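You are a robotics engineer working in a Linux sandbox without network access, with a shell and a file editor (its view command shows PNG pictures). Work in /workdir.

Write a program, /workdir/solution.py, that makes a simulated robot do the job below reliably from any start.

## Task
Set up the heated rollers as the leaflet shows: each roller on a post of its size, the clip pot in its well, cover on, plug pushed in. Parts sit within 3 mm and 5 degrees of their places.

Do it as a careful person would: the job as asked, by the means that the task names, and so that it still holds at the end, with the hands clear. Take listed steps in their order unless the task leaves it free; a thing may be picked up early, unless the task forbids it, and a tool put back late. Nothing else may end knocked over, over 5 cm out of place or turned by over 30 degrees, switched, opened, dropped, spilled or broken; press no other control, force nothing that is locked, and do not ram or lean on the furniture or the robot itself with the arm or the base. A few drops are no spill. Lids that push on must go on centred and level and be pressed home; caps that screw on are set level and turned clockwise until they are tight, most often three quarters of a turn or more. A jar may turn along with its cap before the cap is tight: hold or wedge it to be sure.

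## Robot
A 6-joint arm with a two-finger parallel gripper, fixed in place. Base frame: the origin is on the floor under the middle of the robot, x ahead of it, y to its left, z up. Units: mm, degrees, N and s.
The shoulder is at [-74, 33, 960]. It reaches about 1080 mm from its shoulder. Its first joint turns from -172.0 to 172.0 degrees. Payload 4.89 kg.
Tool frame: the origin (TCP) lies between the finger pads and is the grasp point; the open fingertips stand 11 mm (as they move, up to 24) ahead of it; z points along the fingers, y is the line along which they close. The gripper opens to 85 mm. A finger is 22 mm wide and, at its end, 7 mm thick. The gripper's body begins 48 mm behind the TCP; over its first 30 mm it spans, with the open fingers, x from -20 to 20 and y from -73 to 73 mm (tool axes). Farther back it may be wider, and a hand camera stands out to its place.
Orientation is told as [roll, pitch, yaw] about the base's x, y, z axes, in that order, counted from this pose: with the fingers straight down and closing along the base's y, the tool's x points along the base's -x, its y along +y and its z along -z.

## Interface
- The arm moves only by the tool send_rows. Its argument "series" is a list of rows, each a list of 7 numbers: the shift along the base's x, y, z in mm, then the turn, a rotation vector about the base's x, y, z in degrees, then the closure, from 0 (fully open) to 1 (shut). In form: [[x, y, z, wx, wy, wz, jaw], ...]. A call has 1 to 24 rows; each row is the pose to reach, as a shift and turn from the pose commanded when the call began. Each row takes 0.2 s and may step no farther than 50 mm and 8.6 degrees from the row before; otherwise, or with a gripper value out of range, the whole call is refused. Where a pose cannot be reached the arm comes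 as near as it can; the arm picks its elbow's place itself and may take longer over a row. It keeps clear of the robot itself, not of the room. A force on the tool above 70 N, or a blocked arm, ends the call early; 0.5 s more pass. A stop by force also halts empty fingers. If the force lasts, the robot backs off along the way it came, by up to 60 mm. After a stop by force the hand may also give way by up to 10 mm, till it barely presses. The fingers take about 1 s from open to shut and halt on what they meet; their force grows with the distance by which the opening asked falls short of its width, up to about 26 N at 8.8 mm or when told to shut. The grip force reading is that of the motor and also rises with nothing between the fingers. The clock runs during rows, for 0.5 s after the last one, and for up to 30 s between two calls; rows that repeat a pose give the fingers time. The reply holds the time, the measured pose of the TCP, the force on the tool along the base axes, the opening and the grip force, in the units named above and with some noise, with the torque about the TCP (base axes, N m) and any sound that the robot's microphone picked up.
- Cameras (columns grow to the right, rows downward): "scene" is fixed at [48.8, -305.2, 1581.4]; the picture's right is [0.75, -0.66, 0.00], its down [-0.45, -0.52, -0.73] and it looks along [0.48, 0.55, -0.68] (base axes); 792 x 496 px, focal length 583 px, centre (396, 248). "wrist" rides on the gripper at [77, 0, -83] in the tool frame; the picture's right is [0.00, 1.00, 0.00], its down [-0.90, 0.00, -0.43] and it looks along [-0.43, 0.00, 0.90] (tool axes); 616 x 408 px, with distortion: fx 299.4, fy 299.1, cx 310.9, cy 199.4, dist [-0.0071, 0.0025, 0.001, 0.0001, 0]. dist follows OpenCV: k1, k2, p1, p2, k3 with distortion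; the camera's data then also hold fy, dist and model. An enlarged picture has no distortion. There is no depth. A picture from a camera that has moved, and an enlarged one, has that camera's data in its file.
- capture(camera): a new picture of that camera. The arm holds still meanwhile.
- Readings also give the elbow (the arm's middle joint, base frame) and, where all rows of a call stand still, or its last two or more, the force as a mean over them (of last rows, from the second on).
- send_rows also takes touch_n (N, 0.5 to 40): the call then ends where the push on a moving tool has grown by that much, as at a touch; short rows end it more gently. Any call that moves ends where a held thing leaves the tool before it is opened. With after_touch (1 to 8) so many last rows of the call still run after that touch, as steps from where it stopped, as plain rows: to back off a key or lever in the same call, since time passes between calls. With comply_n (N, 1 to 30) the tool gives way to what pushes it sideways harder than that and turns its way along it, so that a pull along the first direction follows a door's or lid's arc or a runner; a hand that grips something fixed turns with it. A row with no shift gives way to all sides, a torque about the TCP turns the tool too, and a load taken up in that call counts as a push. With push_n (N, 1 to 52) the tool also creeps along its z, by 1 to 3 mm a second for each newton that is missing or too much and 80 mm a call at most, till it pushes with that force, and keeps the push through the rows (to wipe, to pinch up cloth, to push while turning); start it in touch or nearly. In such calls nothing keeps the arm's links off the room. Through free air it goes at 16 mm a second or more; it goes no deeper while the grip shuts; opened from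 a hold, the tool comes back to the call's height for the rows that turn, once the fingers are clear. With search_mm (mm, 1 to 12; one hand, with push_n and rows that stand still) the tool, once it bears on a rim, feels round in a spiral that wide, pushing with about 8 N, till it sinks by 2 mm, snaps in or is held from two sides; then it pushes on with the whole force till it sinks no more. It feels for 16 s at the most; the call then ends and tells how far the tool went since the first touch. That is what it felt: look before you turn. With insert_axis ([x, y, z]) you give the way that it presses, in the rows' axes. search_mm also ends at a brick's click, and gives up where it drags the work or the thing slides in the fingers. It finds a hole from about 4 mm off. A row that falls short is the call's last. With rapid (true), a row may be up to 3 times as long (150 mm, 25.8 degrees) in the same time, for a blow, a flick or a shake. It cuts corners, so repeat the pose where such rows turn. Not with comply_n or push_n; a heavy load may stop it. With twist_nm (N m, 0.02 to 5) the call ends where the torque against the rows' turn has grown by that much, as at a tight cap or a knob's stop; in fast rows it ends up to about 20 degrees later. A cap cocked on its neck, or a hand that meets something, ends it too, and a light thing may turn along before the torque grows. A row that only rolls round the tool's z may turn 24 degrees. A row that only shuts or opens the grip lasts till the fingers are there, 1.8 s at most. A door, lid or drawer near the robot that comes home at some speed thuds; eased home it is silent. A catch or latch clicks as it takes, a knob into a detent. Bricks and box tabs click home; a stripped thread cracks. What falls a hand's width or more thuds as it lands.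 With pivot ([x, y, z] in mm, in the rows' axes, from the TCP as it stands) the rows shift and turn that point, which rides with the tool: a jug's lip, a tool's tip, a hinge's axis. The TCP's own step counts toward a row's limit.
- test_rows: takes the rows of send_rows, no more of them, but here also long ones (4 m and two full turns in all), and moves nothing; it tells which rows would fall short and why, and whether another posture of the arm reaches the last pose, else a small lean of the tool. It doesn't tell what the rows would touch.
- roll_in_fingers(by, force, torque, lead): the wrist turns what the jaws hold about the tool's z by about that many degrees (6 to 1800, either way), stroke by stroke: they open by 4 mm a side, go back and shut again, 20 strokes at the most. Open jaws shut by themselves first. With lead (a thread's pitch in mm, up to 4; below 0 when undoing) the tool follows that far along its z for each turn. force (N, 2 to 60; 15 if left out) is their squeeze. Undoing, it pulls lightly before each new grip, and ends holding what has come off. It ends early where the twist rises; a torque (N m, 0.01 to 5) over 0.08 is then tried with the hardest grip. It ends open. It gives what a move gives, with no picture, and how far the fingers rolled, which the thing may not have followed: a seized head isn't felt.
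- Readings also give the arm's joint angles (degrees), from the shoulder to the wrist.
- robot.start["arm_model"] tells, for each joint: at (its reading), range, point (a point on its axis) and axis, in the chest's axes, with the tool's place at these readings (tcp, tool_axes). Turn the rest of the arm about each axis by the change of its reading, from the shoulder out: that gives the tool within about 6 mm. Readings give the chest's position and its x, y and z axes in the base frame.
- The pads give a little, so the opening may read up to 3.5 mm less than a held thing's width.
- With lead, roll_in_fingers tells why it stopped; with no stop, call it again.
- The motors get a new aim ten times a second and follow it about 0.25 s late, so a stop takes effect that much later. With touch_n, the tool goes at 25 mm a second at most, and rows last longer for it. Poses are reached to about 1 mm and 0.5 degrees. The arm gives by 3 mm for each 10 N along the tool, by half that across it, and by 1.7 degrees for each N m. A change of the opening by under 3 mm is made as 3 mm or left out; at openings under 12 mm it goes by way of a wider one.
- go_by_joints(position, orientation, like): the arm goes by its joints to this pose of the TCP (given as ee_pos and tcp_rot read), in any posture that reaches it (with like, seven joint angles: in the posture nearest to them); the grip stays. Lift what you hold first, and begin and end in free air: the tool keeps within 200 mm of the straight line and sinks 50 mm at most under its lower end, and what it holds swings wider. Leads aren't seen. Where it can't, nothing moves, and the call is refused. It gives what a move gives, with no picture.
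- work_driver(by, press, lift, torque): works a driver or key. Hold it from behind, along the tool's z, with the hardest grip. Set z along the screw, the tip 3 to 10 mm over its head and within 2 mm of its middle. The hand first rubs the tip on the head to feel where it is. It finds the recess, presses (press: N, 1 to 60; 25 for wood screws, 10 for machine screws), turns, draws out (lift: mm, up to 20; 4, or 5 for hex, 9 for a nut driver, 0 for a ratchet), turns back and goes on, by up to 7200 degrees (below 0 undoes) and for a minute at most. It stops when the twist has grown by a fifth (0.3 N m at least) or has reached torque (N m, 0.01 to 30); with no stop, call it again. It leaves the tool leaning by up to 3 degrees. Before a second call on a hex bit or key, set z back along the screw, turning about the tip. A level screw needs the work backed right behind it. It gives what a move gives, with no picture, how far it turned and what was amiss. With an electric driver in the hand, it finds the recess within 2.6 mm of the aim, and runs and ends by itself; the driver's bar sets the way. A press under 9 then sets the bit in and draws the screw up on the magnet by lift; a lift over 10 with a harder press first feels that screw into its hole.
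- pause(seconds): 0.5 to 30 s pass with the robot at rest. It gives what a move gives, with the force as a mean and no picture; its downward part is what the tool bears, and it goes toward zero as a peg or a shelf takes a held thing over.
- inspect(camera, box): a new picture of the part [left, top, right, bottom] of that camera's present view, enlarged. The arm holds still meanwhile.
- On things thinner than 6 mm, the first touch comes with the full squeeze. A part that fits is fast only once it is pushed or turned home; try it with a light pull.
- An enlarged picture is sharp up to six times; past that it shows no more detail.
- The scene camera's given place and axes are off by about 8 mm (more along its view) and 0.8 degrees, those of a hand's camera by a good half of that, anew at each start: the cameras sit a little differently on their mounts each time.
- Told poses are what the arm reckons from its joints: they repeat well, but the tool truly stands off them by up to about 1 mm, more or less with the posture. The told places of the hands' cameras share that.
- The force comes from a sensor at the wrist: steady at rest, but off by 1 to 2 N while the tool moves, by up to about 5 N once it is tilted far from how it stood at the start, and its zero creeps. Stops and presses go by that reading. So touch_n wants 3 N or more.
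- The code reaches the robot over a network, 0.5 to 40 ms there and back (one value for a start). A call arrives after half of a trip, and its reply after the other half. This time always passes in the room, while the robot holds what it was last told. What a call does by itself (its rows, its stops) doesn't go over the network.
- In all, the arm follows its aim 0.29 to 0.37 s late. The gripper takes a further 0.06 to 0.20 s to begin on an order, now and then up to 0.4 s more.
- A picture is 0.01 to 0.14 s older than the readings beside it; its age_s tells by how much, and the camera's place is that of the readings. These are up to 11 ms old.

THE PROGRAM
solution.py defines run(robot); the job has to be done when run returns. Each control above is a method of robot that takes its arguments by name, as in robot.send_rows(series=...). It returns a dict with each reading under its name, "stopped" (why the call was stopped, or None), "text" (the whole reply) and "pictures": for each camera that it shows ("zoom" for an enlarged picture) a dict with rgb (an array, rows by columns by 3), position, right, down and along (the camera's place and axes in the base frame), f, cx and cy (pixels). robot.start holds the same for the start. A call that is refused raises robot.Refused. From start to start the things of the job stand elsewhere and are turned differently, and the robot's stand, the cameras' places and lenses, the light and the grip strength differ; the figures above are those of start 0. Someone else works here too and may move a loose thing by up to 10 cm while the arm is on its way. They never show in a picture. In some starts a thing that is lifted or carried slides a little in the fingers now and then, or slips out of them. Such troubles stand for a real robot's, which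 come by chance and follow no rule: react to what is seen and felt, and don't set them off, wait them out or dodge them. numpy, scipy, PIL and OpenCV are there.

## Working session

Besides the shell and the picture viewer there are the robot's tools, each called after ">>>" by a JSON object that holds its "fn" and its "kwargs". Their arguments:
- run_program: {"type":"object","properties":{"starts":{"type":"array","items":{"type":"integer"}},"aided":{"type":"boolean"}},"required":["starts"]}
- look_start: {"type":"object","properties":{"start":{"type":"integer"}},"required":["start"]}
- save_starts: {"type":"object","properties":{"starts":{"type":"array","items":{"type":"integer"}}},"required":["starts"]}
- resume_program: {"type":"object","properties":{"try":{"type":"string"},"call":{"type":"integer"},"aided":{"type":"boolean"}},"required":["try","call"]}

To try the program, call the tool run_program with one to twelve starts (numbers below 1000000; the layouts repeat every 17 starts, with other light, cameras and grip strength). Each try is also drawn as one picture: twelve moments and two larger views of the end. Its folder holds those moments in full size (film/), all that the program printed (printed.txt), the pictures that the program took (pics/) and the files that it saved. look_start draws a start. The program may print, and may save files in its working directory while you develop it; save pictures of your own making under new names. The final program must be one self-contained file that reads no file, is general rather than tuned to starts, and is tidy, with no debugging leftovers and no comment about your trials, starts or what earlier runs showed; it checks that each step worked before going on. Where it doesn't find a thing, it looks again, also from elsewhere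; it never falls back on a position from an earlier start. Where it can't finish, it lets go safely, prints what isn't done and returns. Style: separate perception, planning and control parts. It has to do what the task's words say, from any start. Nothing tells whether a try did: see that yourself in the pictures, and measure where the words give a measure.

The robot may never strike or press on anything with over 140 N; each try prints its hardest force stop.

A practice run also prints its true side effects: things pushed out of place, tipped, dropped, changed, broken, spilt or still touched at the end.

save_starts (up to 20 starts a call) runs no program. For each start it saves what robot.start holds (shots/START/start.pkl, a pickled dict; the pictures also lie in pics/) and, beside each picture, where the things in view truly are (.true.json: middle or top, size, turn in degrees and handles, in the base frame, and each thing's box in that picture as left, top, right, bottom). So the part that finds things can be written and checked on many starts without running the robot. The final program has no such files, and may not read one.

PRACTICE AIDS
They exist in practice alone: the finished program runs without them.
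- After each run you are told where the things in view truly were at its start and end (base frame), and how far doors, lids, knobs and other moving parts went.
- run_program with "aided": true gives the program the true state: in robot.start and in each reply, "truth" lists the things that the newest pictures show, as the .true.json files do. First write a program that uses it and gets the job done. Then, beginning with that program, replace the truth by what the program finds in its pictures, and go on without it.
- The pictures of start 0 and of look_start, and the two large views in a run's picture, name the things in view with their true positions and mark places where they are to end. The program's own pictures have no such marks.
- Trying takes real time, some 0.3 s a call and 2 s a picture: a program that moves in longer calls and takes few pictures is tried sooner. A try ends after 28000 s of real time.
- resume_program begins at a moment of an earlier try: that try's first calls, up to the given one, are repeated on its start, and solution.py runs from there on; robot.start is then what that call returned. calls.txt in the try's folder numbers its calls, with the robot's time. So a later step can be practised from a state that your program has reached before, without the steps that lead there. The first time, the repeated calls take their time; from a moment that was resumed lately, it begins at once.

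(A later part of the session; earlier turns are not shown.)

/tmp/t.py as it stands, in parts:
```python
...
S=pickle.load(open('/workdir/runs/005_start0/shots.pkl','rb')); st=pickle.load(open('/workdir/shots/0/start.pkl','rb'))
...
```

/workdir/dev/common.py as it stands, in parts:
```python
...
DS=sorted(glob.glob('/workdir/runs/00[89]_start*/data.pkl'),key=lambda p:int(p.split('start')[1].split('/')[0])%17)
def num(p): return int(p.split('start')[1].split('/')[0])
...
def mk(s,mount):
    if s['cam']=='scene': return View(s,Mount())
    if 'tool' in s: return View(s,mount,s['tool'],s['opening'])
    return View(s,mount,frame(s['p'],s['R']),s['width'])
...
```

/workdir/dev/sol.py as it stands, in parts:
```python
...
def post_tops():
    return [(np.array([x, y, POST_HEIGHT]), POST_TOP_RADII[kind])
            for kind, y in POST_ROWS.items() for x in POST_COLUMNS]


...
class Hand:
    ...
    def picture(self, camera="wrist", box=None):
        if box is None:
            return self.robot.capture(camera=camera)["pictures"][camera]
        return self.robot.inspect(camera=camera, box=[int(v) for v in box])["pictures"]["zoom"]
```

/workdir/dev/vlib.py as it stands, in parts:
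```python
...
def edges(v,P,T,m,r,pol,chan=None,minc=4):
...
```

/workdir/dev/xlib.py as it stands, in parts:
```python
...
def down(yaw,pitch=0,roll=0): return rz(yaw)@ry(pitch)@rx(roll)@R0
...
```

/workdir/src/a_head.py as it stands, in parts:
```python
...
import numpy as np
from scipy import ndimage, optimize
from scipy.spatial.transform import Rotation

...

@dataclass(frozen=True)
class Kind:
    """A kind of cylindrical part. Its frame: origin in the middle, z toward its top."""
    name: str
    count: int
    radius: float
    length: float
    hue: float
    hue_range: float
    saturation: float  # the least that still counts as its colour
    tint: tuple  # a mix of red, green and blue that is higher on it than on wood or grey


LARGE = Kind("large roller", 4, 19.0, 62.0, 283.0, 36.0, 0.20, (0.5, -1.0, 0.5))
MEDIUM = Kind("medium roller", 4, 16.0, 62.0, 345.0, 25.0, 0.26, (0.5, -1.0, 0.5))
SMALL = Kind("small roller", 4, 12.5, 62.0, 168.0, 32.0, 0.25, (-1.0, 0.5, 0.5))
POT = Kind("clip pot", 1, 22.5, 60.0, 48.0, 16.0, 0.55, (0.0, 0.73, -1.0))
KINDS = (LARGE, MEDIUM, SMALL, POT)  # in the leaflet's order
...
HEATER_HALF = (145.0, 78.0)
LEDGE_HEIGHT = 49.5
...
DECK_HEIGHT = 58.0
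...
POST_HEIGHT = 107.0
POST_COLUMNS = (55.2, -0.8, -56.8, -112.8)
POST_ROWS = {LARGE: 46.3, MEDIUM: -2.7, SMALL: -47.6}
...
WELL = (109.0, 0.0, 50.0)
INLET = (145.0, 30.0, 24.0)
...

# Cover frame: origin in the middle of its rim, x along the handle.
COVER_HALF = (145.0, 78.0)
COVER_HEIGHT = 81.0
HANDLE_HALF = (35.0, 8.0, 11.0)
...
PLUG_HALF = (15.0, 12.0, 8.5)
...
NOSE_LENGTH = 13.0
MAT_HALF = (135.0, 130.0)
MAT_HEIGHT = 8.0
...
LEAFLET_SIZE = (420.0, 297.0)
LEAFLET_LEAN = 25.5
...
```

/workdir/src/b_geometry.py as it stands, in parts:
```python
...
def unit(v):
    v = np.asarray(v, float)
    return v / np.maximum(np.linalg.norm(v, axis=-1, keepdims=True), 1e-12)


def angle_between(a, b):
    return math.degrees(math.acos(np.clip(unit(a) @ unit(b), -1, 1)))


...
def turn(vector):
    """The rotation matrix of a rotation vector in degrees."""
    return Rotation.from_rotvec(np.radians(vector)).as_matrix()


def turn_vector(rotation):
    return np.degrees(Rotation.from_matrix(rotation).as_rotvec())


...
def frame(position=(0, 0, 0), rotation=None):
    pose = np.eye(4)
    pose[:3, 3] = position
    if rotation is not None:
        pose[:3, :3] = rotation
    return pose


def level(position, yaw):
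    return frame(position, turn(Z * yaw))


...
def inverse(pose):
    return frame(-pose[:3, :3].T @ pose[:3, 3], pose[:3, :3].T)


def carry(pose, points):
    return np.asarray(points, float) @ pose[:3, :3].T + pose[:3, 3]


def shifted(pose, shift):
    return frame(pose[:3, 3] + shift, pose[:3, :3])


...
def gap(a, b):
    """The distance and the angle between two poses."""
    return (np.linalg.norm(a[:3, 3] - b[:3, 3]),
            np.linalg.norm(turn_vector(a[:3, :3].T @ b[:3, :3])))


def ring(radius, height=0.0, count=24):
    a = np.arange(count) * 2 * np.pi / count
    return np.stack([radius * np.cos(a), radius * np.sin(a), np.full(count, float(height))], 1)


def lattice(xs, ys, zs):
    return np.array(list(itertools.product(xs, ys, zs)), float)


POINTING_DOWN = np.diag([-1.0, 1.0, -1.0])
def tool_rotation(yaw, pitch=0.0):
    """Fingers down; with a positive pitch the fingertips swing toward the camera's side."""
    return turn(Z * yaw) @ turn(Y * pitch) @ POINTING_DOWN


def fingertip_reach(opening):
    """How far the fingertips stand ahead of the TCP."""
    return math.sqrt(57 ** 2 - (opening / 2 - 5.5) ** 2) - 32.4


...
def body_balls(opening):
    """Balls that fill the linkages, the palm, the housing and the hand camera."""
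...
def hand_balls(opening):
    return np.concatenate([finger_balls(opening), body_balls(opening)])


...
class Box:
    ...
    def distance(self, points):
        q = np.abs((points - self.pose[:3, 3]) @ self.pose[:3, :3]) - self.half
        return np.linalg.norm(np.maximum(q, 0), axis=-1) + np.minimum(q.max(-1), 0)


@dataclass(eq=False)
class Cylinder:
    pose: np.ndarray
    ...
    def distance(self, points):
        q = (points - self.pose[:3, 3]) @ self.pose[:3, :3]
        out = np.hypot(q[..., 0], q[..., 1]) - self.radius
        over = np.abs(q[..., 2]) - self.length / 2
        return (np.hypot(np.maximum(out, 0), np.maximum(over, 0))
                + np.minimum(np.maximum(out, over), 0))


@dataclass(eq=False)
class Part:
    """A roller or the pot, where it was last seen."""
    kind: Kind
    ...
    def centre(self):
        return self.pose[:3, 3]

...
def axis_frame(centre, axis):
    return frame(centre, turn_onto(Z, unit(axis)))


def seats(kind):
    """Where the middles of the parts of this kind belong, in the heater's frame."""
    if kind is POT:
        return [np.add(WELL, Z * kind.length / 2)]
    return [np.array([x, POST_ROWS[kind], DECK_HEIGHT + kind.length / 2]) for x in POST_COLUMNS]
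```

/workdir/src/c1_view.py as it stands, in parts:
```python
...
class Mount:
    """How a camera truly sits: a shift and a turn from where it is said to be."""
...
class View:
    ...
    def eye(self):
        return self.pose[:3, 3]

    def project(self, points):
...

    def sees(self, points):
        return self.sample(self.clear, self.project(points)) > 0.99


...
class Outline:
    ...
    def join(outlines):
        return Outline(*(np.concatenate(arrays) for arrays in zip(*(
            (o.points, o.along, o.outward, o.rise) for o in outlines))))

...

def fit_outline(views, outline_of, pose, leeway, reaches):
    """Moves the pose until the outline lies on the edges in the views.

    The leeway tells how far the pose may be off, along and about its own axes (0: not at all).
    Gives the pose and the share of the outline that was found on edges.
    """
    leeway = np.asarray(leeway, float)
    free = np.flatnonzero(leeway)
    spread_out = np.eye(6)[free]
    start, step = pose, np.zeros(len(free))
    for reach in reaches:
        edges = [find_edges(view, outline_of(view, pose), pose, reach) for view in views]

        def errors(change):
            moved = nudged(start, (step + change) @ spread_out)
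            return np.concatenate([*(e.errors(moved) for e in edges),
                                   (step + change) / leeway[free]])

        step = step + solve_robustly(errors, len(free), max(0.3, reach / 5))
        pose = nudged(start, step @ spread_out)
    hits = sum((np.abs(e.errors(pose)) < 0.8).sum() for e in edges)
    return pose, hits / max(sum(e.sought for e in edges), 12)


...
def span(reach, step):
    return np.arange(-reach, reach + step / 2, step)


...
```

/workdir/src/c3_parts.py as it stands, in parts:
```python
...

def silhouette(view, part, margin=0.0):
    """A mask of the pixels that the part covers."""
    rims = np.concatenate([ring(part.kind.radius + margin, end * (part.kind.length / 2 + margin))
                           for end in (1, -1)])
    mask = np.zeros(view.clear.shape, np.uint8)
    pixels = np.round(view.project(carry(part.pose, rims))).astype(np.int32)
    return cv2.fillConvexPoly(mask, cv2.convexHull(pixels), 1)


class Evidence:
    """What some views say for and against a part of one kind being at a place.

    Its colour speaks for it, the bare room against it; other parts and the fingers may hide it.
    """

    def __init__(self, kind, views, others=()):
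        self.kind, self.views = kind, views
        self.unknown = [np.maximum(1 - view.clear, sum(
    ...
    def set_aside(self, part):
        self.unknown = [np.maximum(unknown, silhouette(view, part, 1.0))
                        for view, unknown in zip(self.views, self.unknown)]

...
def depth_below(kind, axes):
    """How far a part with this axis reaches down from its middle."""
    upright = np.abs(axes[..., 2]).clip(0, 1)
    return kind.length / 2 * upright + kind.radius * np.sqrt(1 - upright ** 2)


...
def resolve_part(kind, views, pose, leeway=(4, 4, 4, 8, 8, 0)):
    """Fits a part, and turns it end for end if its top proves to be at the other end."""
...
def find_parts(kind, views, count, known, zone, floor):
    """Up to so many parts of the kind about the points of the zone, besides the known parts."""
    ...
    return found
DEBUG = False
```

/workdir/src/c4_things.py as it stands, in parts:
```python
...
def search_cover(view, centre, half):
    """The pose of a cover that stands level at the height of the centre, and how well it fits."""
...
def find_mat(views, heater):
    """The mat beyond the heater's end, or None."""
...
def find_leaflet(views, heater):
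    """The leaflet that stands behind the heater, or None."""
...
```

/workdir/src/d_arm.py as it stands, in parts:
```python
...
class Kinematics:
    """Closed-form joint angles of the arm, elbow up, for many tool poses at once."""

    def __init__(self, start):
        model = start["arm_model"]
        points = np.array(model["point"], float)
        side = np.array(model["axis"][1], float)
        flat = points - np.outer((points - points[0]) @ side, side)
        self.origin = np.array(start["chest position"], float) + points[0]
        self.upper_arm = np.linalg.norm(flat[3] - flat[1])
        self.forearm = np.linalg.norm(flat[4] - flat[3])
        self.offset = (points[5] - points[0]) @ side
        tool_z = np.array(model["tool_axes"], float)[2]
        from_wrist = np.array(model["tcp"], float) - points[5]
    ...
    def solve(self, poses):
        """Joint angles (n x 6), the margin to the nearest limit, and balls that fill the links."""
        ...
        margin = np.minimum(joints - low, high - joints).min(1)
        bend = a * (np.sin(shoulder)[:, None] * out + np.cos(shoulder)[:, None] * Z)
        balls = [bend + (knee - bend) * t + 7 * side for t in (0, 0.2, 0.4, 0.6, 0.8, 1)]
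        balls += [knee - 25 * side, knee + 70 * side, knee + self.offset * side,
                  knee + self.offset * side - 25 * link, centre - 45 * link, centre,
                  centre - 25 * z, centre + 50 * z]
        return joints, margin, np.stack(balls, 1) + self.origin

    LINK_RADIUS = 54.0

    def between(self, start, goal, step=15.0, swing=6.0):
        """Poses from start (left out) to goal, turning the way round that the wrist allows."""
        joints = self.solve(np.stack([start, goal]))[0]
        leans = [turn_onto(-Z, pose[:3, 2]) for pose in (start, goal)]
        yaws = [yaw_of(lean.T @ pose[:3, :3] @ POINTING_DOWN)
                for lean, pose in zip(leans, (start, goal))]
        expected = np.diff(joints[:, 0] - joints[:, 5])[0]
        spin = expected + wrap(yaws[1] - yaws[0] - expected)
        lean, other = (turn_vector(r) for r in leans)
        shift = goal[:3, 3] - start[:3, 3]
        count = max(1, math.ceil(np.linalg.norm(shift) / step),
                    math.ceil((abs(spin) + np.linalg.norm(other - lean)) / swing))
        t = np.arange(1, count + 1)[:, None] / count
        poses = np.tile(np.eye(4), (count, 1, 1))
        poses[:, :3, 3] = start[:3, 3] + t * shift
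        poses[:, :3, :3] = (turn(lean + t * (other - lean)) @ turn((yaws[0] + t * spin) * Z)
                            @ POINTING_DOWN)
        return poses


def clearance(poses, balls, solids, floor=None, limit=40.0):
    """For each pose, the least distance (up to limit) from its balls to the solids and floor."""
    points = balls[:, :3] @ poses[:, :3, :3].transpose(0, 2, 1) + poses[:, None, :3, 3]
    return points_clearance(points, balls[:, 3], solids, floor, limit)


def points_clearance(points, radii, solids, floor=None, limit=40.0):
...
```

```bash
cd /workdir && python3 - <<'E'
import re
def sub(path,a,b):
    s=open(path).read(); assert s.count(a)==1,(path,a,s.count(a)); open(path,'w').write(s.replace(a,b))
sub('src/a_head.py',"from scipy import ndimage, optimize\n","")
sub('src/a_head.py','''# Cover frame:''','''
@dataclass(frozen=True)
class Seat:
    """Where the middle of a part of this kind belongs, in the heater's frame."""
    kind: Kind
    place: tuple


SEATS = (*(Seat(kind, (x, y, DECK_HEIGHT + kind.length / 2))
           for kind, y in POST_ROWS.items() for x in POST_COLUMNS),
         Seat(POT, (*WELL[:2], WELL[2] + POT.length / 2)))

# Cover frame:''')
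s=open('src/b_geometry.py').read(); s=s[:s.index('\n\ndef seats(kind)')]; open('src/b_geometry.py','w').write(s)
sub('src/b_geometry.py','''def fingertip_reach(''','''def with_heading(pose, yaw):
    return level(pose[:3, 3], yaw)


def fingertip_reach(''') if False else None
sub('src/c1_view.py','''def fit_outline(views, outline_of, pose, leeway, reaches):
    """Moves the pose until the outline lies on the edges in the views.

    The leeway tells how far the pose may be off, along and about its own axes (0: not at all).
    Gives the pose and the share of the outline that was found on edges.
    """
''','''def fit_outline(views, outline_of, pose, leeway, reaches, pivot=None):
    """Moves the pose until the outline lies on the edges in the views.

    The leeway tells how far the pose may be off (0: not at all) along and about its own axes,
    or those of the pivot. Gives the pose and the share of the outline that was found on edges.
    """
    if pivot is not None:
        offset = inverse(pivot) @ pose
        pivot, share = fit_outline(
            views, lambda view, at: outline_of(view, at @ offset).moved(offset), pivot, leeway,
            reaches)
        return pivot @ offset, share
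''')
sub('src/c1_view.py','''    def sees(self, points):''','''    def hiding(self, solids, margin=2.0):
        """The same view without what these solids cover."""
        other = copy.copy(self)
        other.clear = self.clear * (1 - self.covered_by(solids, margin))
        other.__dict__.pop("colours", None)
        return other

    def covered_by(self, solids, margin):
        mask = np.zeros(self.image.shape[:2], np.uint8)
        for solid in solids:
            corners = solid.corners(margin)
            if np.all((corners - self.eye) @ self.pose[:3, 2] > 0):
                pixels = np.round(self.project(corners)).astype(np.int32)
                cv2.fillConvexPoly(mask, cv2.convexHull(pixels), 1)
        return mask

    def sees(self, points):''')
sub('src/b_geometry.py','''        return np.linalg.norm(np.maximum(q, 0), axis=-1) + np.minimum(q.max(-1), 0)
''','''        return np.linalg.norm(np.maximum(q, 0), axis=-1) + np.minimum(q.max(-1), 0)

    def corners(self, margin=0.0):
        return carry(self.pose, lattice(*[(1, -1)] * 3) * np.add(self.half, margin))
''')
sub('src/b_geometry.py','''                + np.minimum(np.maximum(out, over), 0))
''','''                + np.minimum(np.maximum(out, over), 0))

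    def corners(self, margin=0.0):
        return carry(self.pose, np.concatenate([
            ring(self.radius + margin, end * (self.length / 2 + margin)) for end in (1, -1)]))
''')
s=open('src/c3_parts.py').read(); a=s.index('def silhouette('); b=s.index('class Evidence'); s=s[:a]+s[b:]
s=s.replace("silhouette(view, part, 1.0)","view.covered_by([part.solid], 1.0)")
s=re.sub(r" *if DEBUG:.*\n","",s).replace("DEBUG = False\n","")
open('src/c3_parts.py','w').write(s)
s=open('src/c4_things.py').read(); s=re.sub(r" *if DEBUG:.*\n","",s); open('src/c4_things.py','w').write(s)
sub('src/d_arm.py','''        lean, other = (turn_vector(r) for r in leans)
''','''        lean, other = (turn_vector(lean) @ turn(Z * yaw) for lean, yaw in zip(leans, yaws))
''')
sub('src/d_arm.py','''(turn(lean + t * (other - lean)) @ turn((yaws[0] + t * spin) * Z)
''','''(turn((yaws[0] + t * spin) * Z) @ turn(lean + t * (other - lean))
''')
sub('src/d_arm.py','''
    LINK_RADIUS = 54.0
''','')
sub('src/d_arm.py','''poses at once."""

''','''poses at once."""

    LINK_RADIUS = 54.0

''')
E
cat > src/e1_scene.py <<'E'


@dataclass(eq=False)
class Scene:
    """What is known of the things on the table."""
    heater: np.ndarray
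    leaflet: np.ndarray = None
    mat: np.ndarray = None
    loose_cover: np.ndarray = None
    loose_plug: np.ndarray = None
    loose: list = field(default_factory=list)
    taken: list = field(default_factory=list)
    covered: bool = False
    plugged: bool = False

    @property
    def table(self):
        return self.heater[2, 3]

    @property
    def seated(self):
        return [self.part_in(seat) for seat in self.taken]

    @property
    def parts(self):
        return self.loose + self.seated

    @property
    def cover_seat(self):
        return self.heater @ frame(Z * LEDGE_HEIGHT)

    @property
    def plug_seat(self):
        return self.heater @ level(np.add(INLET, X * PLUG_HALF[0]), 180)

    def part_in(self, seat):
        return Part(seat.kind, self.heater @ frame(seat.place))

    def free_seats(self, kind):
        return [seat for seat in SEATS if seat.kind is kind and seat not in self.taken]

    def missing(self, kind):
        return kind.count - sum(part.kind is kind for part in self.parts)

    def on_heater(self, part):
        return bool(np.all(np.abs(carry(inverse(self.heater), part.centre)[:2]) < HEATER_HALF))

    def support(self, point):
        """The height of what lies under this point."""
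        for pose, half, height in ((self.heater, HEATER_HALF, DECK_HEIGHT),
                                   (self.mat, np.add(MAT_HALF, 4), MAT_HEIGHT)):
            if pose is not None and np.all(np.abs(carry(inverse(pose), point)[:2]) < half):
                return self.table + height
        return self.table

    def rested(self, part):
        """The part set exactly on what bears it, if it stands or lies flat there."""
        for axis in (Z * np.sign(part.axis[2]), unit(part.axis * (1, 1, 0))):
            height = self.support(part.centre) + depth_below(part.kind, axis)
            if angle_between(axis, part.axis) < 5 and abs(height - part.centre[2]) < 4.5:
                return replace(part, pose=axis_frame((*part.centre[:2], height), axis))
        return part

    def add(self, part):
        """Takes note of a part that was found, in a seat or loose."""
        for seat in self.free_seats(part.kind):
            if np.linalg.norm(self.part_in(seat).centre - part.centre) < 4.5 and part.tilt < 6:
                self.taken.append(seat)
                return
        self.loose.append(self.rested(part))

    def backdrop(self):
        """The leaflet with its stand, and the wall; as long as it is not found, more room."""
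        width, height = LEAFLET_SIZE
        foot = self.leaflet
        if foot is None:
            foot, width = self.heater @ frame((-40, 205, 0)), width + 200
        sheet = foot @ frame(rotation=turn(-X * LEAFLET_LEAN)) @ frame((0, 50, height / 2))
        return [Box(sheet, (width / 2, 50, height / 2)),
                Box(self.heater @ frame((0, 900, 0)), (2000, 490, 2000))]

    def solids(self, without=None):
        """All that the arm must keep clear of, but for the table and the one part."""
        post = POST_HEIGHT - DECK_HEIGHT
        solids = [Box(self.heater, (*HEATER_HALF, DECK_HEIGHT)), *self.backdrop()]
        solids += [Cylinder(self.heater @ frame(top - Z * post / 2), radius + 2, post)
                   for top, radius in post_tops()]
        solids += [part.solid for part in self.parts if part is not without]
        if self.mat is not None:
            solids.append(Box(self.mat, (*MAT_HALF, MAT_HEIGHT)))
        cover = self.cover_seat if self.covered else self.loose_cover
        if cover is not None:
            solids += [cover_shell(cover), cover_handle(cover)]
        return solids

    def free_spots(self, part, room):
        """Places on the mat and before the heater with so much room about them, nearest first."""
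        spots = carry(self.heater, lattice(range(-120, 121, 60), (-150, -195), (0,)))
        if self.mat is not None:
            spots = np.concatenate([spots, carry(self.mat, lattice(
                span(90, 30), span(90, 30), (MAT_HEIGHT,)))])
        raised = spots[:, None] + Z * 60
        standing = [solid for solid in self.solids(part) if solid.pose is not self.mat]
        free = np.minimum(points_clearance(raised, np.zeros(1), standing, limit=room),
                          points_clearance(raised - Z * 45, np.zeros(1), standing, limit=room))
        away = np.linalg.norm(spots - part.centre, axis=1)
        return [spots[i] for i in np.argsort(away) if free[i] >= room and away[i] > 40][:10]


def cover_shell(pose):
    return Box(pose @ frame(Z * COVER_HEIGHT / 2), (*COVER_HALF, COVER_HEIGHT / 2))


def cover_handle(pose):
    return Box(pose @ frame(Z * (COVER_HEIGHT + HANDLE_HALF[2])), HANDLE_HALF)
E
cat > src/e2_grips.py <<'E'


@dataclass(eq=False)
class Grip:
    """A way to hold a thing: the tool's pose in the thing's frame, and how little it is liked."""
    tool: np.ndarray
    width: float
    cost: float = 0.0

    @staticmethod
    def at(point, pointing, closing, bite, width, cost):
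        """The fingers point this way and their tips reach so far beyond the point."""
        rotation = np.stack([np.cross(closing, pointing), closing, pointing], 1)
        return Grip(frame(point + pointing * (bite - fingertip_reach(width)), rotation), width, cost)

    @property
    def slant(self):
        """The angle between the fingers and the thing's own down."""
        return angle_between(self.tool[:3, 2], -Z)


@cache
def part_grips(kind):
    """Grips across a part's middle line, from every slant, and grips from end to end."""
    body, width = Cylinder(np.eye(4), kind.radius, kind.length), 2 * kind.radius
    line = span(kind.length / 2 - 1, 1.0)[:, None] * Z
    grips = []
    for slant, height, bite in itertools.product(range(-165, 166, 15), (17, 8, 0, -8, -17),
                                                 (13, 8, 3)):
        grip = Grip.at(Z * height, turn(Y * slant) @ -Z, Y, bite, width, 0.0)
        across, _, deep = (fingertip_reach(width) * Z - carry(inverse(grip.tool), line)).T
        contact = np.sum((np.abs(across) < 10) & (deep > 1.5) & (deep < 35))
        if contact >= 14 and clearance(grip.tool[None], body_balls(width), [body])[0] > 4:
            grip.cost = 0.2 * abs(contact - 25) + 0.3 * max(0, 8 - bite) + 0.04 * abs(slant)
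            grips.append(grip)
    return grips + [Grip.at(np.zeros(3), X, side * Z, bite, kind.length, 8.0)
                    for side in (1, -1) for bite in (8, 3)]


def cover_grips():
    """Grips across the handle, and from end to end; slanted ones reach farther."""
    grips = []
    for yaw, slant in itertools.product((0, 90, 180, 270), range(-40, 41, 10)):
        rotation = tool_rotation(yaw, slant)
        width = 2 * HANDLE_HALF[0 if yaw % 180 else 1]
        tips = Z * (COVER_HEIGHT + 3 + 11 * abs(math.sin(math.radians(slant))))
        cost = 0.1 * abs(slant) + (4 if yaw % 180 else 0)
        grips.append(Grip.at(tips, rotation[:, 2], rotation[:, 1], 0, width, cost))
    return grips


def plug_grips():
    """Grips across the plug's body. Best, the hand leans back and its camera sees the nose."""
    grips = []
    for yaw, lean in itertools.product((180, 0), range(-40, 31, 5)):
        rotation = tool_rotation(yaw, lean if yaw else -lean)
        tips = (-1, 0, 2.2 - PLUG_HALF[2] + 11 * abs(math.sin(math.radians(lean))))
        cost = 0.05 * abs(lean - 20) + (0 if yaw else 2)
        grips.append(Grip.at(np.array(tips), rotation[:, 2], rotation[:, 1], 0, 2 * PLUG_HALF[1],
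                             cost))
    return grips


def as_balls(points, radius=0.0):
    return np.column_stack([points, np.full(len(points), radius)])


def part_balls(kind):
    core = np.linspace(-1, 1, 4)[:, None] * Z * (kind.length / 2 - kind.radius)
    rims = Cylinder(np.eye(4), kind.radius, kind.length).corners()[::2]
    return np.concatenate([as_balls(core, kind.radius), as_balls(rims)])


def cover_balls():
    return as_balls(lattice(*(np.linspace(-half, half, round(half / 14)) for half in COVER_HALF),
                            (0, COVER_HEIGHT)))


def plug_balls():
    return as_balls(lattice((-PLUG_HALF[0], 0, PLUG_HALF[0] + NOSE_LENGTH),
                            *((-half, half) for half in PLUG_HALF[1:])))


@dataclass(eq=False)
class Move:
    """A thing taken by a grip from its origin to its target; `home` if that is where it belongs."""
    origin: np.ndarray
    grip: Grip
    target: np.ndarray
    balls: np.ndarray
    cost: float
    home: bool = False
    part: Part = None

    @property
    def pick(self):
        return self.origin @ self.grip.tool

    @property
    def place(self):
        return self.target @ self.grip.tool

    @property
    def load(self):
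        """Balls that fill the held thing, in the tool's frame."""
        return np.column_stack([carry(inverse(self.grip.tool), self.balls[:, :3]), self.balls[:, 3]])
E
cat > src/e3_planner.py <<'E'


APPROACH = 70.0  # the hand comes in and leaves so far along its fingers
LIFT = 78.0  # a thing goes straight up and comes straight down by so much
SPARE = 10.0  # the fingers open so much wider than what they take
SPINS = np.stack([level((0, 0, 0), spin) for spin in range(0, 360, 15)])


def backed(pose, distance=APPROACH):
    return pose @ frame(-Z * distance)


class Planner:
    """Chooses grips, places, viewpoints and routes that are in reach and clear of the scene."""

    def __init__(self, kinematics, camera, scene):
        self.kinematics, self.camera, self.scene = kinematics, camera, scene

    def room(self, poses, balls, solids):
        """For each pose, the least of the hand's and the links' room and the joints' margin."""
        _, margin, links = self.kinematics.solve(poses)
        floor = self.scene.table
        return np.minimum.reduce([
            2 * margin, clearance(poses, balls, solids, floor),
            points_clearance(links, np.full(links.shape[1], Kinematics.LINK_RADIUS), solids, floor) - 5])

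    def wrist_travel(self, start, poses):
        joints = self.kinematics.solve(np.concatenate([start[None], poses]))[0]
        return np.abs(joints[1:, 5] - joints[0, 5])

    # ---- Routes and viewpoints

    def detours(self, start, goal):
        yield [goal]
        top = max(start[2, 3], goal[2, 3])
        heights = [top + rise for rise in (0, 40, 90, 160)]
        for height in heights:
            yield [shifted(pose, Z * (height - pose[2, 3])) for pose in (start, goal)] + [goal]
        for height, share, pull in itertools.product(heights, (0.5, 0.15, 0.85), (90, 200)):
            middle = self.kinematics.between(start, goal, 4.0)
            middle = middle[int(share * len(middle))]
            inward = unit((self.kinematics.origin - middle[:3, 3]) * (1, 1, 0))
            middle = shifted(middle, inward * pull + Z * (height - middle[2, 3]))
            yield [middle, goal]
            yield [shifted(start, Z * 40), middle, shifted(goal, Z * 40), goal]

    def route(self, start, goal, opening, load=None):
        """Waypoints from start to goal for the hand and what it holds, or None."""
        balls = hand_balls(opening) if load is None else np.concatenate([hand_balls(opening), load])
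        solids = self.scene.solids()
        ends = self.room(np.stack([start, goal]), balls, solids) - 1.0
        for waypoints in self.detours(start, goal):
            waypoints = [b for a, b in itertools.pairwise([start, *waypoints]) if max(gap(a, b)) > 0.05]
            poses = np.concatenate([start[None], *(self.kinematics.between(a, b, 12.0)
                                                   for a, b in itertools.pairwise([start, *waypoints]))])
            gone = np.arange(len(poses)) * 1.5
            need = np.minimum(12.0, np.minimum(ends[0] + (gone - 4).clip(0),
                                               ends[1] + (gone[::-1] - 4).clip(0)))
            if np.all(self.room(poses, balls, solids) >= need):
                return waypoints
        return None

    def route_to_view(self, start, target, distance, bearing, slant, opening, load=None):
        """A route to where the camera looks at the target as nearly as may be as asked, or None.

        The bearing is the way from the target to the camera; the slant is told from straight down.
        """
        changes = lattice(span(180, 15), span(40, 8), (1.0, 0.88, 1.12, 1.3))
        own_slant = angle_between(self.camera[:3, 2], Z)
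        poses = np.tile(np.eye(4), (len(changes), 1, 1))
        poses[:, :3, :3] = (turn((bearing + 180 + changes[:, :1]) * Z)
                            @ turn((own_slant - slant - changes[:, 1:2]) * Y) @ POINTING_DOWN)
        sight = self.camera[:3, 3] + self.camera[:3, 2] * distance * changes[:, 2:]
        poses[:, :3, 3] = target - np.einsum("nij,nj->ni", poses[:, :3, :3], sight)
        balls = hand_balls(opening) if load is None else np.concatenate([hand_balls(opening), load])
        costs = np.abs(changes - (0, 0, 1)) @ (0.5, 1.0, 50.0)
        costs[poses[:, 2, 3] < self.scene.table + 120] = np.inf
        solids = self.scene.solids()
        for batch in np.array_split(np.argsort(costs)[:np.isfinite(costs).sum()], 12):
            for index in batch[self.room(poses[batch], balls, solids) > 18][:4] if len(batch) else ():
                route = self.route(start, poses[index], opening, load)
                if route is not None:
                    return route
        return None

    # ---- Taking and putting

    def rate(self, poses, width, solids, need):
        """The cost of closing or opening the fingers at each pose; infinite with too little room.

        The open hand moves along its fingers, the closed hand straight up or down.
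        """
        room = np.where(poses[:, 2, 2] < -0.25, 7.0, -np.inf)
        stages = [(back, 0, width + SPARE) for back in (0, APPROACH, 12, 25, 45)]
        stages += [(0, up, width) for up in (0, LIFT, 15, 35, 55)]
        for back, up, opening in stages:
            alive = np.flatnonzero(room >= need)
            if len(alive):
                moved = backed(poses[alive], back)
                moved[:, 2, 3] += up
                room[alive] = np.minimum(room[alive], self.room(moved, hand_balls(opening), solids))
        tilt = np.degrees(np.arccos(np.clip(-poses[:, 2, 2], -1, 1)))
        stretch = (14 - self.kinematics.solve(poses)[1]).clip(0)
        return np.where(room >= need, 7 - room + 0.03 * tilt + 0.15 * stretch, np.inf)

    def best_target(self, start, grip, targets, solids, need, most_turn=360.0):
        """The target at which a thing in this grip is best put down, and the cost of that."""
        poses = targets @ grip.tool
        travel = self.wrist_travel(start, poses)
        costs = (self.rate(poses, grip.width, solids, need) + 0.012 * travel
                 + np.linspace(0, 1, len(poses)) + np.where(travel > most_turn, np.inf, 0))
        return targets[costs.argmin()], costs.min()

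    def best_move(self, start, origins, grips, targets, balls, solids, need, most_turn=360.0):
        """The best way to take a thing to one of the targets, or None.

        The origins are all the poses that the thing may be said to have, being round.
        """
        if len(targets) == 0:
            return None
        picks = []
        for width in {grip.width for grip in grips}:
            alike = [grip for grip in grips if grip.width == width]
            poses = np.concatenate([origins @ grip.tool for grip in alike])
            costs = self.rate(poses, width, solids, need) + 0.008 * self.wrist_travel(start, poses)
            picks += [(row.min() + grip.cost, origins[row.argmin()], grip)
                      for grip, row in zip(alike, costs.reshape(len(alike), -1))]
        best = None
        for cost, origin, grip in sorted(picks, key=lambda pick: pick[0]):
            if cost == np.inf or (best and cost + 1 > best.cost):
                break
            target, more = self.best_target(origin @ grip.tool, grip, targets, solids, need,
                                            most_turn)
            if cost + more < (best.cost if best else np.inf):
                best = Move(origin, grip, target, balls, cost + more)
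        return best

    def seat_targets(self, kind):
        """The poses of the free seats over which no loose part lies."""
        scene, above = self.scene, part_balls(kind)
        poses = [scene.part_in(seat).pose for seat in scene.free_seats(kind)]
        poses = [pose for pose in poses if clearance(
            np.stack([pose, shifted(pose, Z * 50)]), above, [p.solid for p in scene.loose]).min() > 1]
        return np.array([pose @ spin for pose in poses for spin in SPINS])

    def part_move(self, start, part, aim, need):
        """A move that seats the part, stands it on a free spot or lays it there; or None."""
        kind, grips = part.kind, part_grips(part.kind)
        if aim == "seat":
            grips, targets = [g for g in grips if g.slant < 20], self.seat_targets(kind)
        elif aim == "stand":
            grips = [grip for grip in grips if grip.slant < 80]
            targets = np.array([frame(spot + Z * kind.length / 2) @ spin
                                for spot in self.scene.free_spots(part, 52) for spin in SPINS])
        else:
            targets = np.array([
                axis_frame(spot + Z * kind.radius, turn(Z * swing) @ unit(
                    (self.kinematics.origin - spot) * (1, 1, 0))) @ spin
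                for spot in self.scene.free_spots(part, 66)[:4] for swing in (0, 50, -50)
                for spin in SPINS])
        move = self.best_move(start, part.pose @ SPINS, grips, targets, part_balls(kind),
                              self.scene.solids(part), need)
        return move and replace(move, home=aim == "seat", part=part)

    def next_part_move(self, start, kind):
        """The next move toward a seat of this kind; what lies in the way is moved first."""
        loose = self.scene.loose
        wanted = [part for part in loose if part.kind is kind]
        fallen = [part for part in loose if self.scene.on_heater(part)]
        near = [part for part in loose if part not in wanted and any(
            np.linalg.norm(part.centre - other.centre) < 100 for other in fallen + wanted)]
        rounds = [(fallen, 2.0), (fallen, 0.5), (wanted, 2.0), (wanted, 0.8), (near, 1.0),
                  (fallen + wanted, -2.0)]
        for (parts, need), aim in itertools.product(rounds, ("seat", "stand", "lay")):
            moves = [self.part_move(start, part, aim, need) for part in parts
                     if aim != "seat" or part.kind is kind]
            if any(moves):
                return min(filter(None, moves), key=lambda move: move.cost)
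        return None

    def cover_move(self, start):
        scene = self.scene
        solids = [*replace(scene, loose_cover=None).solids(), cover_shell(scene.loose_cover)]
        targets = scene.cover_seat @ SPINS[::12]
        move = self.best_move(start, scene.loose_cover[None], cover_grips(), targets, cover_balls(),
                              solids, 1.5)
        return move and replace(move, home=True)

    def plug_move(self, start):
        """A move to the inlet, or else to the table before it, for a better grip from there."""
        scene = self.scene
        before = np.array([scene.heater @ level((INLET[0] + away, INLET[1] + aside, PLUG_HALF[2]), 180)
                           for away in (65, 45) for aside in (0, -30)])
        for home, targets in ((True, scene.plug_seat[None]), (False, before)):
            move = self.best_move(start, scene.loose_plug[None], plug_grips(), targets,
                                  plug_balls(), scene.solids(), 1.5, most_turn=180.0)
            if move:
                return replace(move, home=home)
        return None
E
cat > dev/t_plan.py <<'E'
from common import *
import json,sys
KN={'large':LARGE,'mediu':MEDIUM,'small':SMALL,'clip ':POT}
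C=pickle.load(open('cal.pkl','rb'))
def scene_of(p):
    D=load(p); m=Mount(); m.error=C[p][1]; H=C[p][0]; S={s['tag']:s for s in D['shots']}
    vs=[mk(S[k],m) for k in('h0','h1','h2','s0','s1','s2','c0')]
    sc=Scene(H,find_leaflet(vs[:6],H),find_mat(vs[3:6],H),search_cover(vs[6],carry(H,(330,0,0)),300)[0],H@level((220,155.4,8.5),-90))
    zone=carry(H,lattice(range(-600,150,8),range(-320,320,8),(16,38,62,90,120)))
    allv=vs[3:6]
    for k in KINDS:
        for q in find_parts(k,allv,k.count,sc.parts,zone,H[2,3]):
            if q.tilt>6:
                cl=[mk(s,m) for s in D['shots'] if s['tag']=='close']; q=resolve_part(k,allv+cl,q.pose)
            sc.add(q)
    return sc,D['start'],inverse(vs[0].tool)@vs[0].told
import os
if not os.path.exists('scenes.pkl'):
    out={}
    for p in DS:
        sc,st,cam=scene_of(p); out[num(p)%17]=(dict(heater=sc.heater,leaflet=sc.leaflet,mat=sc.mat,loose_cover=sc.loose_cover,loose_plug=sc.loose_plug),[(KINDS.index(q.kind),q.pose) for q in sc.loose],{k:v for k,v in st.items() if k not in('pictures','truth')},cam)
    pickle.dump(out,open('scenes.pkl','wb'))
SC=pickle.load(open('scenes.pkl','rb'))
for lay,(d,parts,st,cam) in SC.items():
    if sys.argv[1:] and str(lay) not in sys.argv[1:]: continue
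    sc=Scene(**d,loose=[Part(KINDS[k],P) for k,P in parts]); K=Kinematics(st); pl=Planner(K,cam,sc); pose=frame(st['ee_pos'],POINTING_DOWN); log=[]; t0=time.time()
    def do(mv,tag):
        global pose
        r1=pl.route(pose,backed(mv.pick),mv.grip.width+SPARE)
        if mv.part: sc.loose.remove(mv.part)
        if tag=='cover': sc.loose_cover=None
        up=LIFT+(60 if tag=='cover' else 0)*0
        r2=pl.route(shifted(mv.pick,Z*LIFT),shifted(mv.place,Z*LIFT),mv.grip.width,mv.load); pose=backed(mv.place)
        tl=lambda P:round(angle_between(P[:3,2],-Z))
        log.append(f"{tag}{'' if mv.home else '*'}[{round(mv.grip.slant)},{tl(mv.pick)},{tl(mv.place)},w{mv.grip.width:.0f} c{mv.cost:.1f} r{'X' if r1 is None else len(r1)}{'X' if r2 is None else len(r2)}]")
    for k in KINDS:
        n=0
        while sc.free_seats(k) and n<10:
            n+=1; mv=pl.next_part_move(pose,k)
            if mv is None: log.append('NONE'); break
            do(mv,mv.part.kind.name[0]); sc.add(Part(mv.part.kind,mv.target))
    mv=pl.cover_move(pose)
    if mv: do(mv,'cover')
    else: log.append('NOCOVER')
    sc.covered=True
    for n in range(3):
        mv=pl.plug_move(pose)
        if not mv: log.append('NOPLUG'); break
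        do(mv,'plug'); sc.loose_plug=mv.target
        if mv.home: break
    print(lay,round(time.time()-t0,1),' '.join(log))
E
cd dev && python3 t_plan.py
```

```text
0 12.7 l[0,0,0,w38 c0.2 r12] l[0,0,0,w38 c0.1 r12] l[0,0,0,w38 c0.3 r11] l[15,15,15,w38 c1.8 r11] m[0,0,0,w32 c0.4 r12] m[0,0,0,w32 c0.4 r11] m[0,0,0,w32 c1.8 r22] m[0,0,0,w32 c1.9 r11] s[0,0,0,w25 c0.2 r12] s[0,0,0,w25 c0.1 r12] s[0,0,0,w25 c0.2 r11] s*[105,21,18,w25 c20.0 r21] s*[60,30,60,w25 c14.1 r11] s[0,0,0,w25 c0.3 r11] c[0,0,0,w45 c0.4 r13] cover[0,0,0,w16 c6.2 r13] plug[20,20,20,w24 c9.2 r21]
1 11.0 l[0,0,0,w38 c0.1 r12] l[0,0,0,w38 c0.2 r12] l[0,0,0,w38 c0.1 r11] l[0,0,0,w38 c0.2 r11] m[0,0,0,w32 c0.4 r12] m[0,0,0,w32 c0.4 r12] m[0,0,0,w32 c1.8 r12] m[0,0,0,w32 c1.9 r11] s[0,0,0,w25 c0.3 r12] s[0,0,0,w25 c0.1 r12] s[0,0,0,w25 c0.2 r12] s[0,0,0,w25 c0.2 r11] c[0,0,0,w45 c0.3 r13] cover[0,0,0,w16 c5.4 r13] plug[20,20,20,w24 c8.9 r21]
2 10.2 l[0,0,0,w38 c0.1 r12] l[0,0,0,w38 c0.1 r12] l[0,0,0,w38 c0.1 r11] l[0,0,0,w38 c0.2 r11] m[0,0,0,w32 c0.5 r12] m[0,0,0,w32 c0.5 r11] m[0,0,0,w32 c2.3 r22] m[15,8,15,w32 c10.5 r22] s[0,0,0,w25 c0.4 r12] s[0,0,0,w25 c0.2 r12] s[0,0,0,w25 c0.2 r12] s[0,0,0,w25 c0.3 r12] c[0,0,0,w45 c0.4 r13] cover[0,0,0,w16 c5.6 r13] plug[20,20,20,w24 c9.1 r21]
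3 9.6 l[0,0,0,w38 c0.4 r11] l[0,0,0,w38 c0.2 r12] l[0,0,0,w38 c0.3 r12] l[0,0,0,w38 c0.4 r11] m[0,0,0,w32 c0.1 r12] m[0,0,0,w32 c0.6 r22] m[0,0,0,w32 c1.8 r12] m[0,0,0,w32 c2.0 r11] s[0,0,0,w25 c0.1 r12] s[0,0,0,w25 c0.2 r12] s[15,15,15,w25 c1.8 r12] s[15,2,15,w25 c6.3 r22] c[0,0,0,w45 c0.4 r14] cover[0,0,0,w16 c6.1 r13] plug[20,20,20,w24 c9.2 r21]
4 10.5 l[0,0,0,w38 c0.1 r12] l[0,0,0,w38 c0.5 r12] l[0,0,0,w38 c0.5 r11] l[15,15,15,w38 c2.5 r11] m[0,0,0,w32 c0.4 r12] m[0,0,0,w32 c0.4 r11] m[0,0,0,w32 c1.9 r12] m[0,0,0,w32 c1.9 r22] s[0,0,0,w25 c0.2 r12] s[0,0,0,w25 c0.1 r12] s[0,0,0,w25 c0.1 r12] s[15,15,15,w25 c6.0 r11] c*[45,10,45,w45 c4.4 r21] c[0,0,0,w45 c0.4 r13] cover[0,0,0,w16 c5.4 r13] plug[20,20,20,w24 c9.2 r21]
5 10.6 l[0,0,0,w38 c0.1 r12] l[0,0,0,w38 c0.1 r12] l[0,0,0,w38 c0.1 r11] l[0,0,0,w38 c0.5 r11] m[0,0,0,w32 c0.4 r12] m[0,0,0,w32 c0.4 r12] m[0,0,0,w32 c1.8 r12] m[0,0,0,w32 c1.9 r11] s[0,0,0,w25 c0.3 r12] s[0,0,0,w25 c0.1 r12] s[0,0,0,w25 c0.2 r11] s[0,0,0,w25 c0.2 r11] c[0,0,0,w45 c0.4 r13] cover[0,0,0,w16 c6.3 r13] plug[20,20,20,w24 c8.9 r21]
6 11.4 l[0,0,0,w38 c0.3 r12] l[0,0,0,w38 c0.3 r12] l[0,0,0,w38 c0.2 r12] l[0,0,0,w38 c0.8 r11] m[0,0,0,w32 c0.4 r12] m[0,0,0,w32 c0.5 r11] m[0,0,0,w32 c1.8 r12] m[0,0,0,w32 c2.3 r22] s[0,0,0,w25 c0.3 r12] s[0,0,0,w25 c0.1 r22] s[0,0,0,w25 c0.2 r12] s[0,0,0,w25 c0.3 r11] c[0,14,0,w45 c0.8 r13] cover[0,0,0,w16 c5.5 r13] plug[20,20,20,w24 c8.9 r21]
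7 10.3 l[0,0,0,w38 c0.3 r12] l[0,0,0,w38 c0.2 r11] l[0,0,0,w38 c0.2 r11] l[0,0,0,w38 c0.7 r11] m[0,0,0,w32 c0.3 r12] m[0,0,0,w32 c0.5 r12] m[0,0,0,w32 c1.8 r12] m*[45,28,45,w32 c13.2 r21] m[0,0,0,w32 c2.3 r11] s[0,0,0,w25 c0.1 r12] s[0,0,0,w25 c0.2 r12] s[0,0,0,w25 c0.3 r12] s[15,5,15,w25 c8.5 r22] c[0,0,0,w45 c0.5 r13] NOCOVER NOPLUG
8 12.1 l[0,0,0,w38 c0.1 r12] l[0,0,0,w38 c0.3 r12] l[0,0,0,w38 c0.1 r11] l[0,0,0,w38 c0.5 r11] m[0,0,0,w32 c0.4 r12] m[0,0,0,w32 c0.5 r11] m[0,0,0,w32 c1.9 r12] m[0,0,0,w32 c2.5 r22] s[0,0,0,w25 c0.2 r12] s[0,0,0,w25 c0.1 r22] s[0,0,0,w25 c0.1 r12] s[0,0,0,w25 c0.3 r11] c*[105,16,17,w45 c8.1 r11] c*[30,60,30,w45 c5.7 r11] c[0,0,0,w45 c0.9 r13] cover[0,0,0,w16 c5.5 r13] plug[20,20,20,w24 c8.9 r21]
9 10.2 l[0,0,0,w38 c0.1 r12] l[0,0,0,w38 c0.1 r12] l[0,0,0,w38 c0.1 r11] l[0,0,0,w38 c0.3 r11] m[0,0,0,w32 c0.4 r12] m[0,0,0,w32 c0.4 r11] m[0,0,0,w32 c1.8 r12] m[0,0,0,w32 c1.9 r11] s[0,0,0,w25 c0.3 r12] s[0,0,0,w25 c0.1 r22] s[0,0,0,w25 c0.2 r12] s*[75,15,75,w25 c13.3 r11] s[0,0,0,w25 c0.2 r11] c[0,0,0,w45 c0.4 r13] cover[0,0,0,w16 c6.2 r13] plug[20,20,20,w24 c9.0 r21]
10 10.5 l[0,0,0,w38 c0.3 r12] l[0,0,0,w38 c0.2 r12] l[0,0,0,w38 c0.3 r12] l[15,15,15,w38 c2.8 r11] m[0,0,0,w32 c0.4 r12] m[0,0,0,w32 c0.5 r11] m[0,0,0,w32 c1.8 r22] m[0,0,0,w32 c2.2 r22] s[0,0,0,w25 c0.2 r12] s[0,0,0,w25 c0.1 r12] s[0,0,0,w25 c0.1 r12] s[0,0,0,w25 c0.2 r11] c[0,14,0,w45 c0.8 r23] cover[0,0,0,w16 c5.4 r13] plug[20,20,20,w24 c9.2 r21]
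11 10.8 l[0,0,0,w38 c0.2 r12] l[0,0,0,w38 c0.3 r12] l[0,0,0,w38 c0.1 r11] l[0,0,0,w38 c0.5 r11] m[0,0,0,w32 c0.4 r12] m[0,0,0,w32 c0.4 r11] m[0,0,0,w32 c1.9 r22] m[0,0,0,w32 c1.9 r11] s[0,0,0,w25 c0.2 r12] s[0,0,0,w25 c0.1 r12] s[0,0,0,w25 c0.2 r12] s*[90,3,4,w25 c8.3 r11] s*[60,30,60,w25 c14.4 r11] s[0,0,0,w25 c0.8 r11] c[0,0,0,w45 c0.9 r13] cover[0,0,0,w16 c6.3 r13] plug[20,20,20,w24 c8.9 r21]
12 9.8 l[0,0,0,w38 c0.1 r12] l[0,0,0,w38 c0.1 r12] l[0,0,0,w38 c0.1 r11] l[0,0,0,w38 c0.2 r11] m[0,0,0,w32 c0.4 r12] m[0,0,0,w32 c0.5 r11] m[0,0,0,w32 c1.9 r12] m[15,7,15,w32 c4.9 r22] s[0,0,0,w25 c0.3 r12] s[0,0,0,w25 c0.1 r12] s[0,0,0,w25 c0.1 r22] s*[75,16,75,w25 c10.9 r11] s[0,0,0,w25 c0.3 r11] c[0,0,0,w45 c0.7 r13] cover[0,0,0,w16 c5.8 r13] NOPLUG
14 12.4 l[0,0,0,w38 c0.1 r12] l[0,0,0,w38 c0.3 r12] l[0,0,0,w38 c0.5 r12] l*[120,32,30,w38 c15.3 r12] l*[75,15,75,w38 c6.6 r11] l[0,0,0,w38 c0.5 r12] m[0,0,0,w32 c0.1 r12] m[0,0,0,w32 c0.6 r22] m[15,8,15,w32 c8.3 r22] m*[45,45,45,w32 c10.0 r11] m[0,0,0,w32 c2.2 r12] s[0,0,0,w25 c0.1 r12] s[0,0,0,w25 c0.2 r12] s[0,0,0,w25 c0.2 r12] s*[90,32,11,w62 c20.5 r11] s*[60,30,60,w25 c14.8 r22] s[0,0,0,w25 c0.8 r11] c[15,15,15,w45 c2.7 r12] cover[0,0,0,w16 c6.2 r13] plug[20,20,20,w24 c8.9 r21]
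16 18.2 l[0,0,0,w38 c0.2 r12] l[0,0,0,w38 c0.2 r12] l*[45,45,45,w38 c9.5 r21] l[0,0,0,w38 c0.2 r11] l*[105,16,15,w38 c9.3 r13] l*[60,30,60,w38 c6.9 r11] l[0,0,0,w38 c0.7 r12] m[0,0,0,w32 c0.3 r12] m[0,0,0,w32 c0.5 r11] m[0,0,0,w32 c1.8 r22] m[0,0,0,w32 c1.9 r11] s[0,0,0,w25 c0.2 r12] s[0,0,0,w25 c0.1 r22] s[0,0,0,w25 c0.3 r12] s*[60,30,60,w25 c14.4 r21] s[0,0,0,w25 c1.3 r12] c*[30,30,30,w45 c3.6 r11] c[15,15,15,w45 c3.0 r22] cover[0,0,0,w16 c4.9 r13] plug[20,20,20,w24 c8.9 r21]
```

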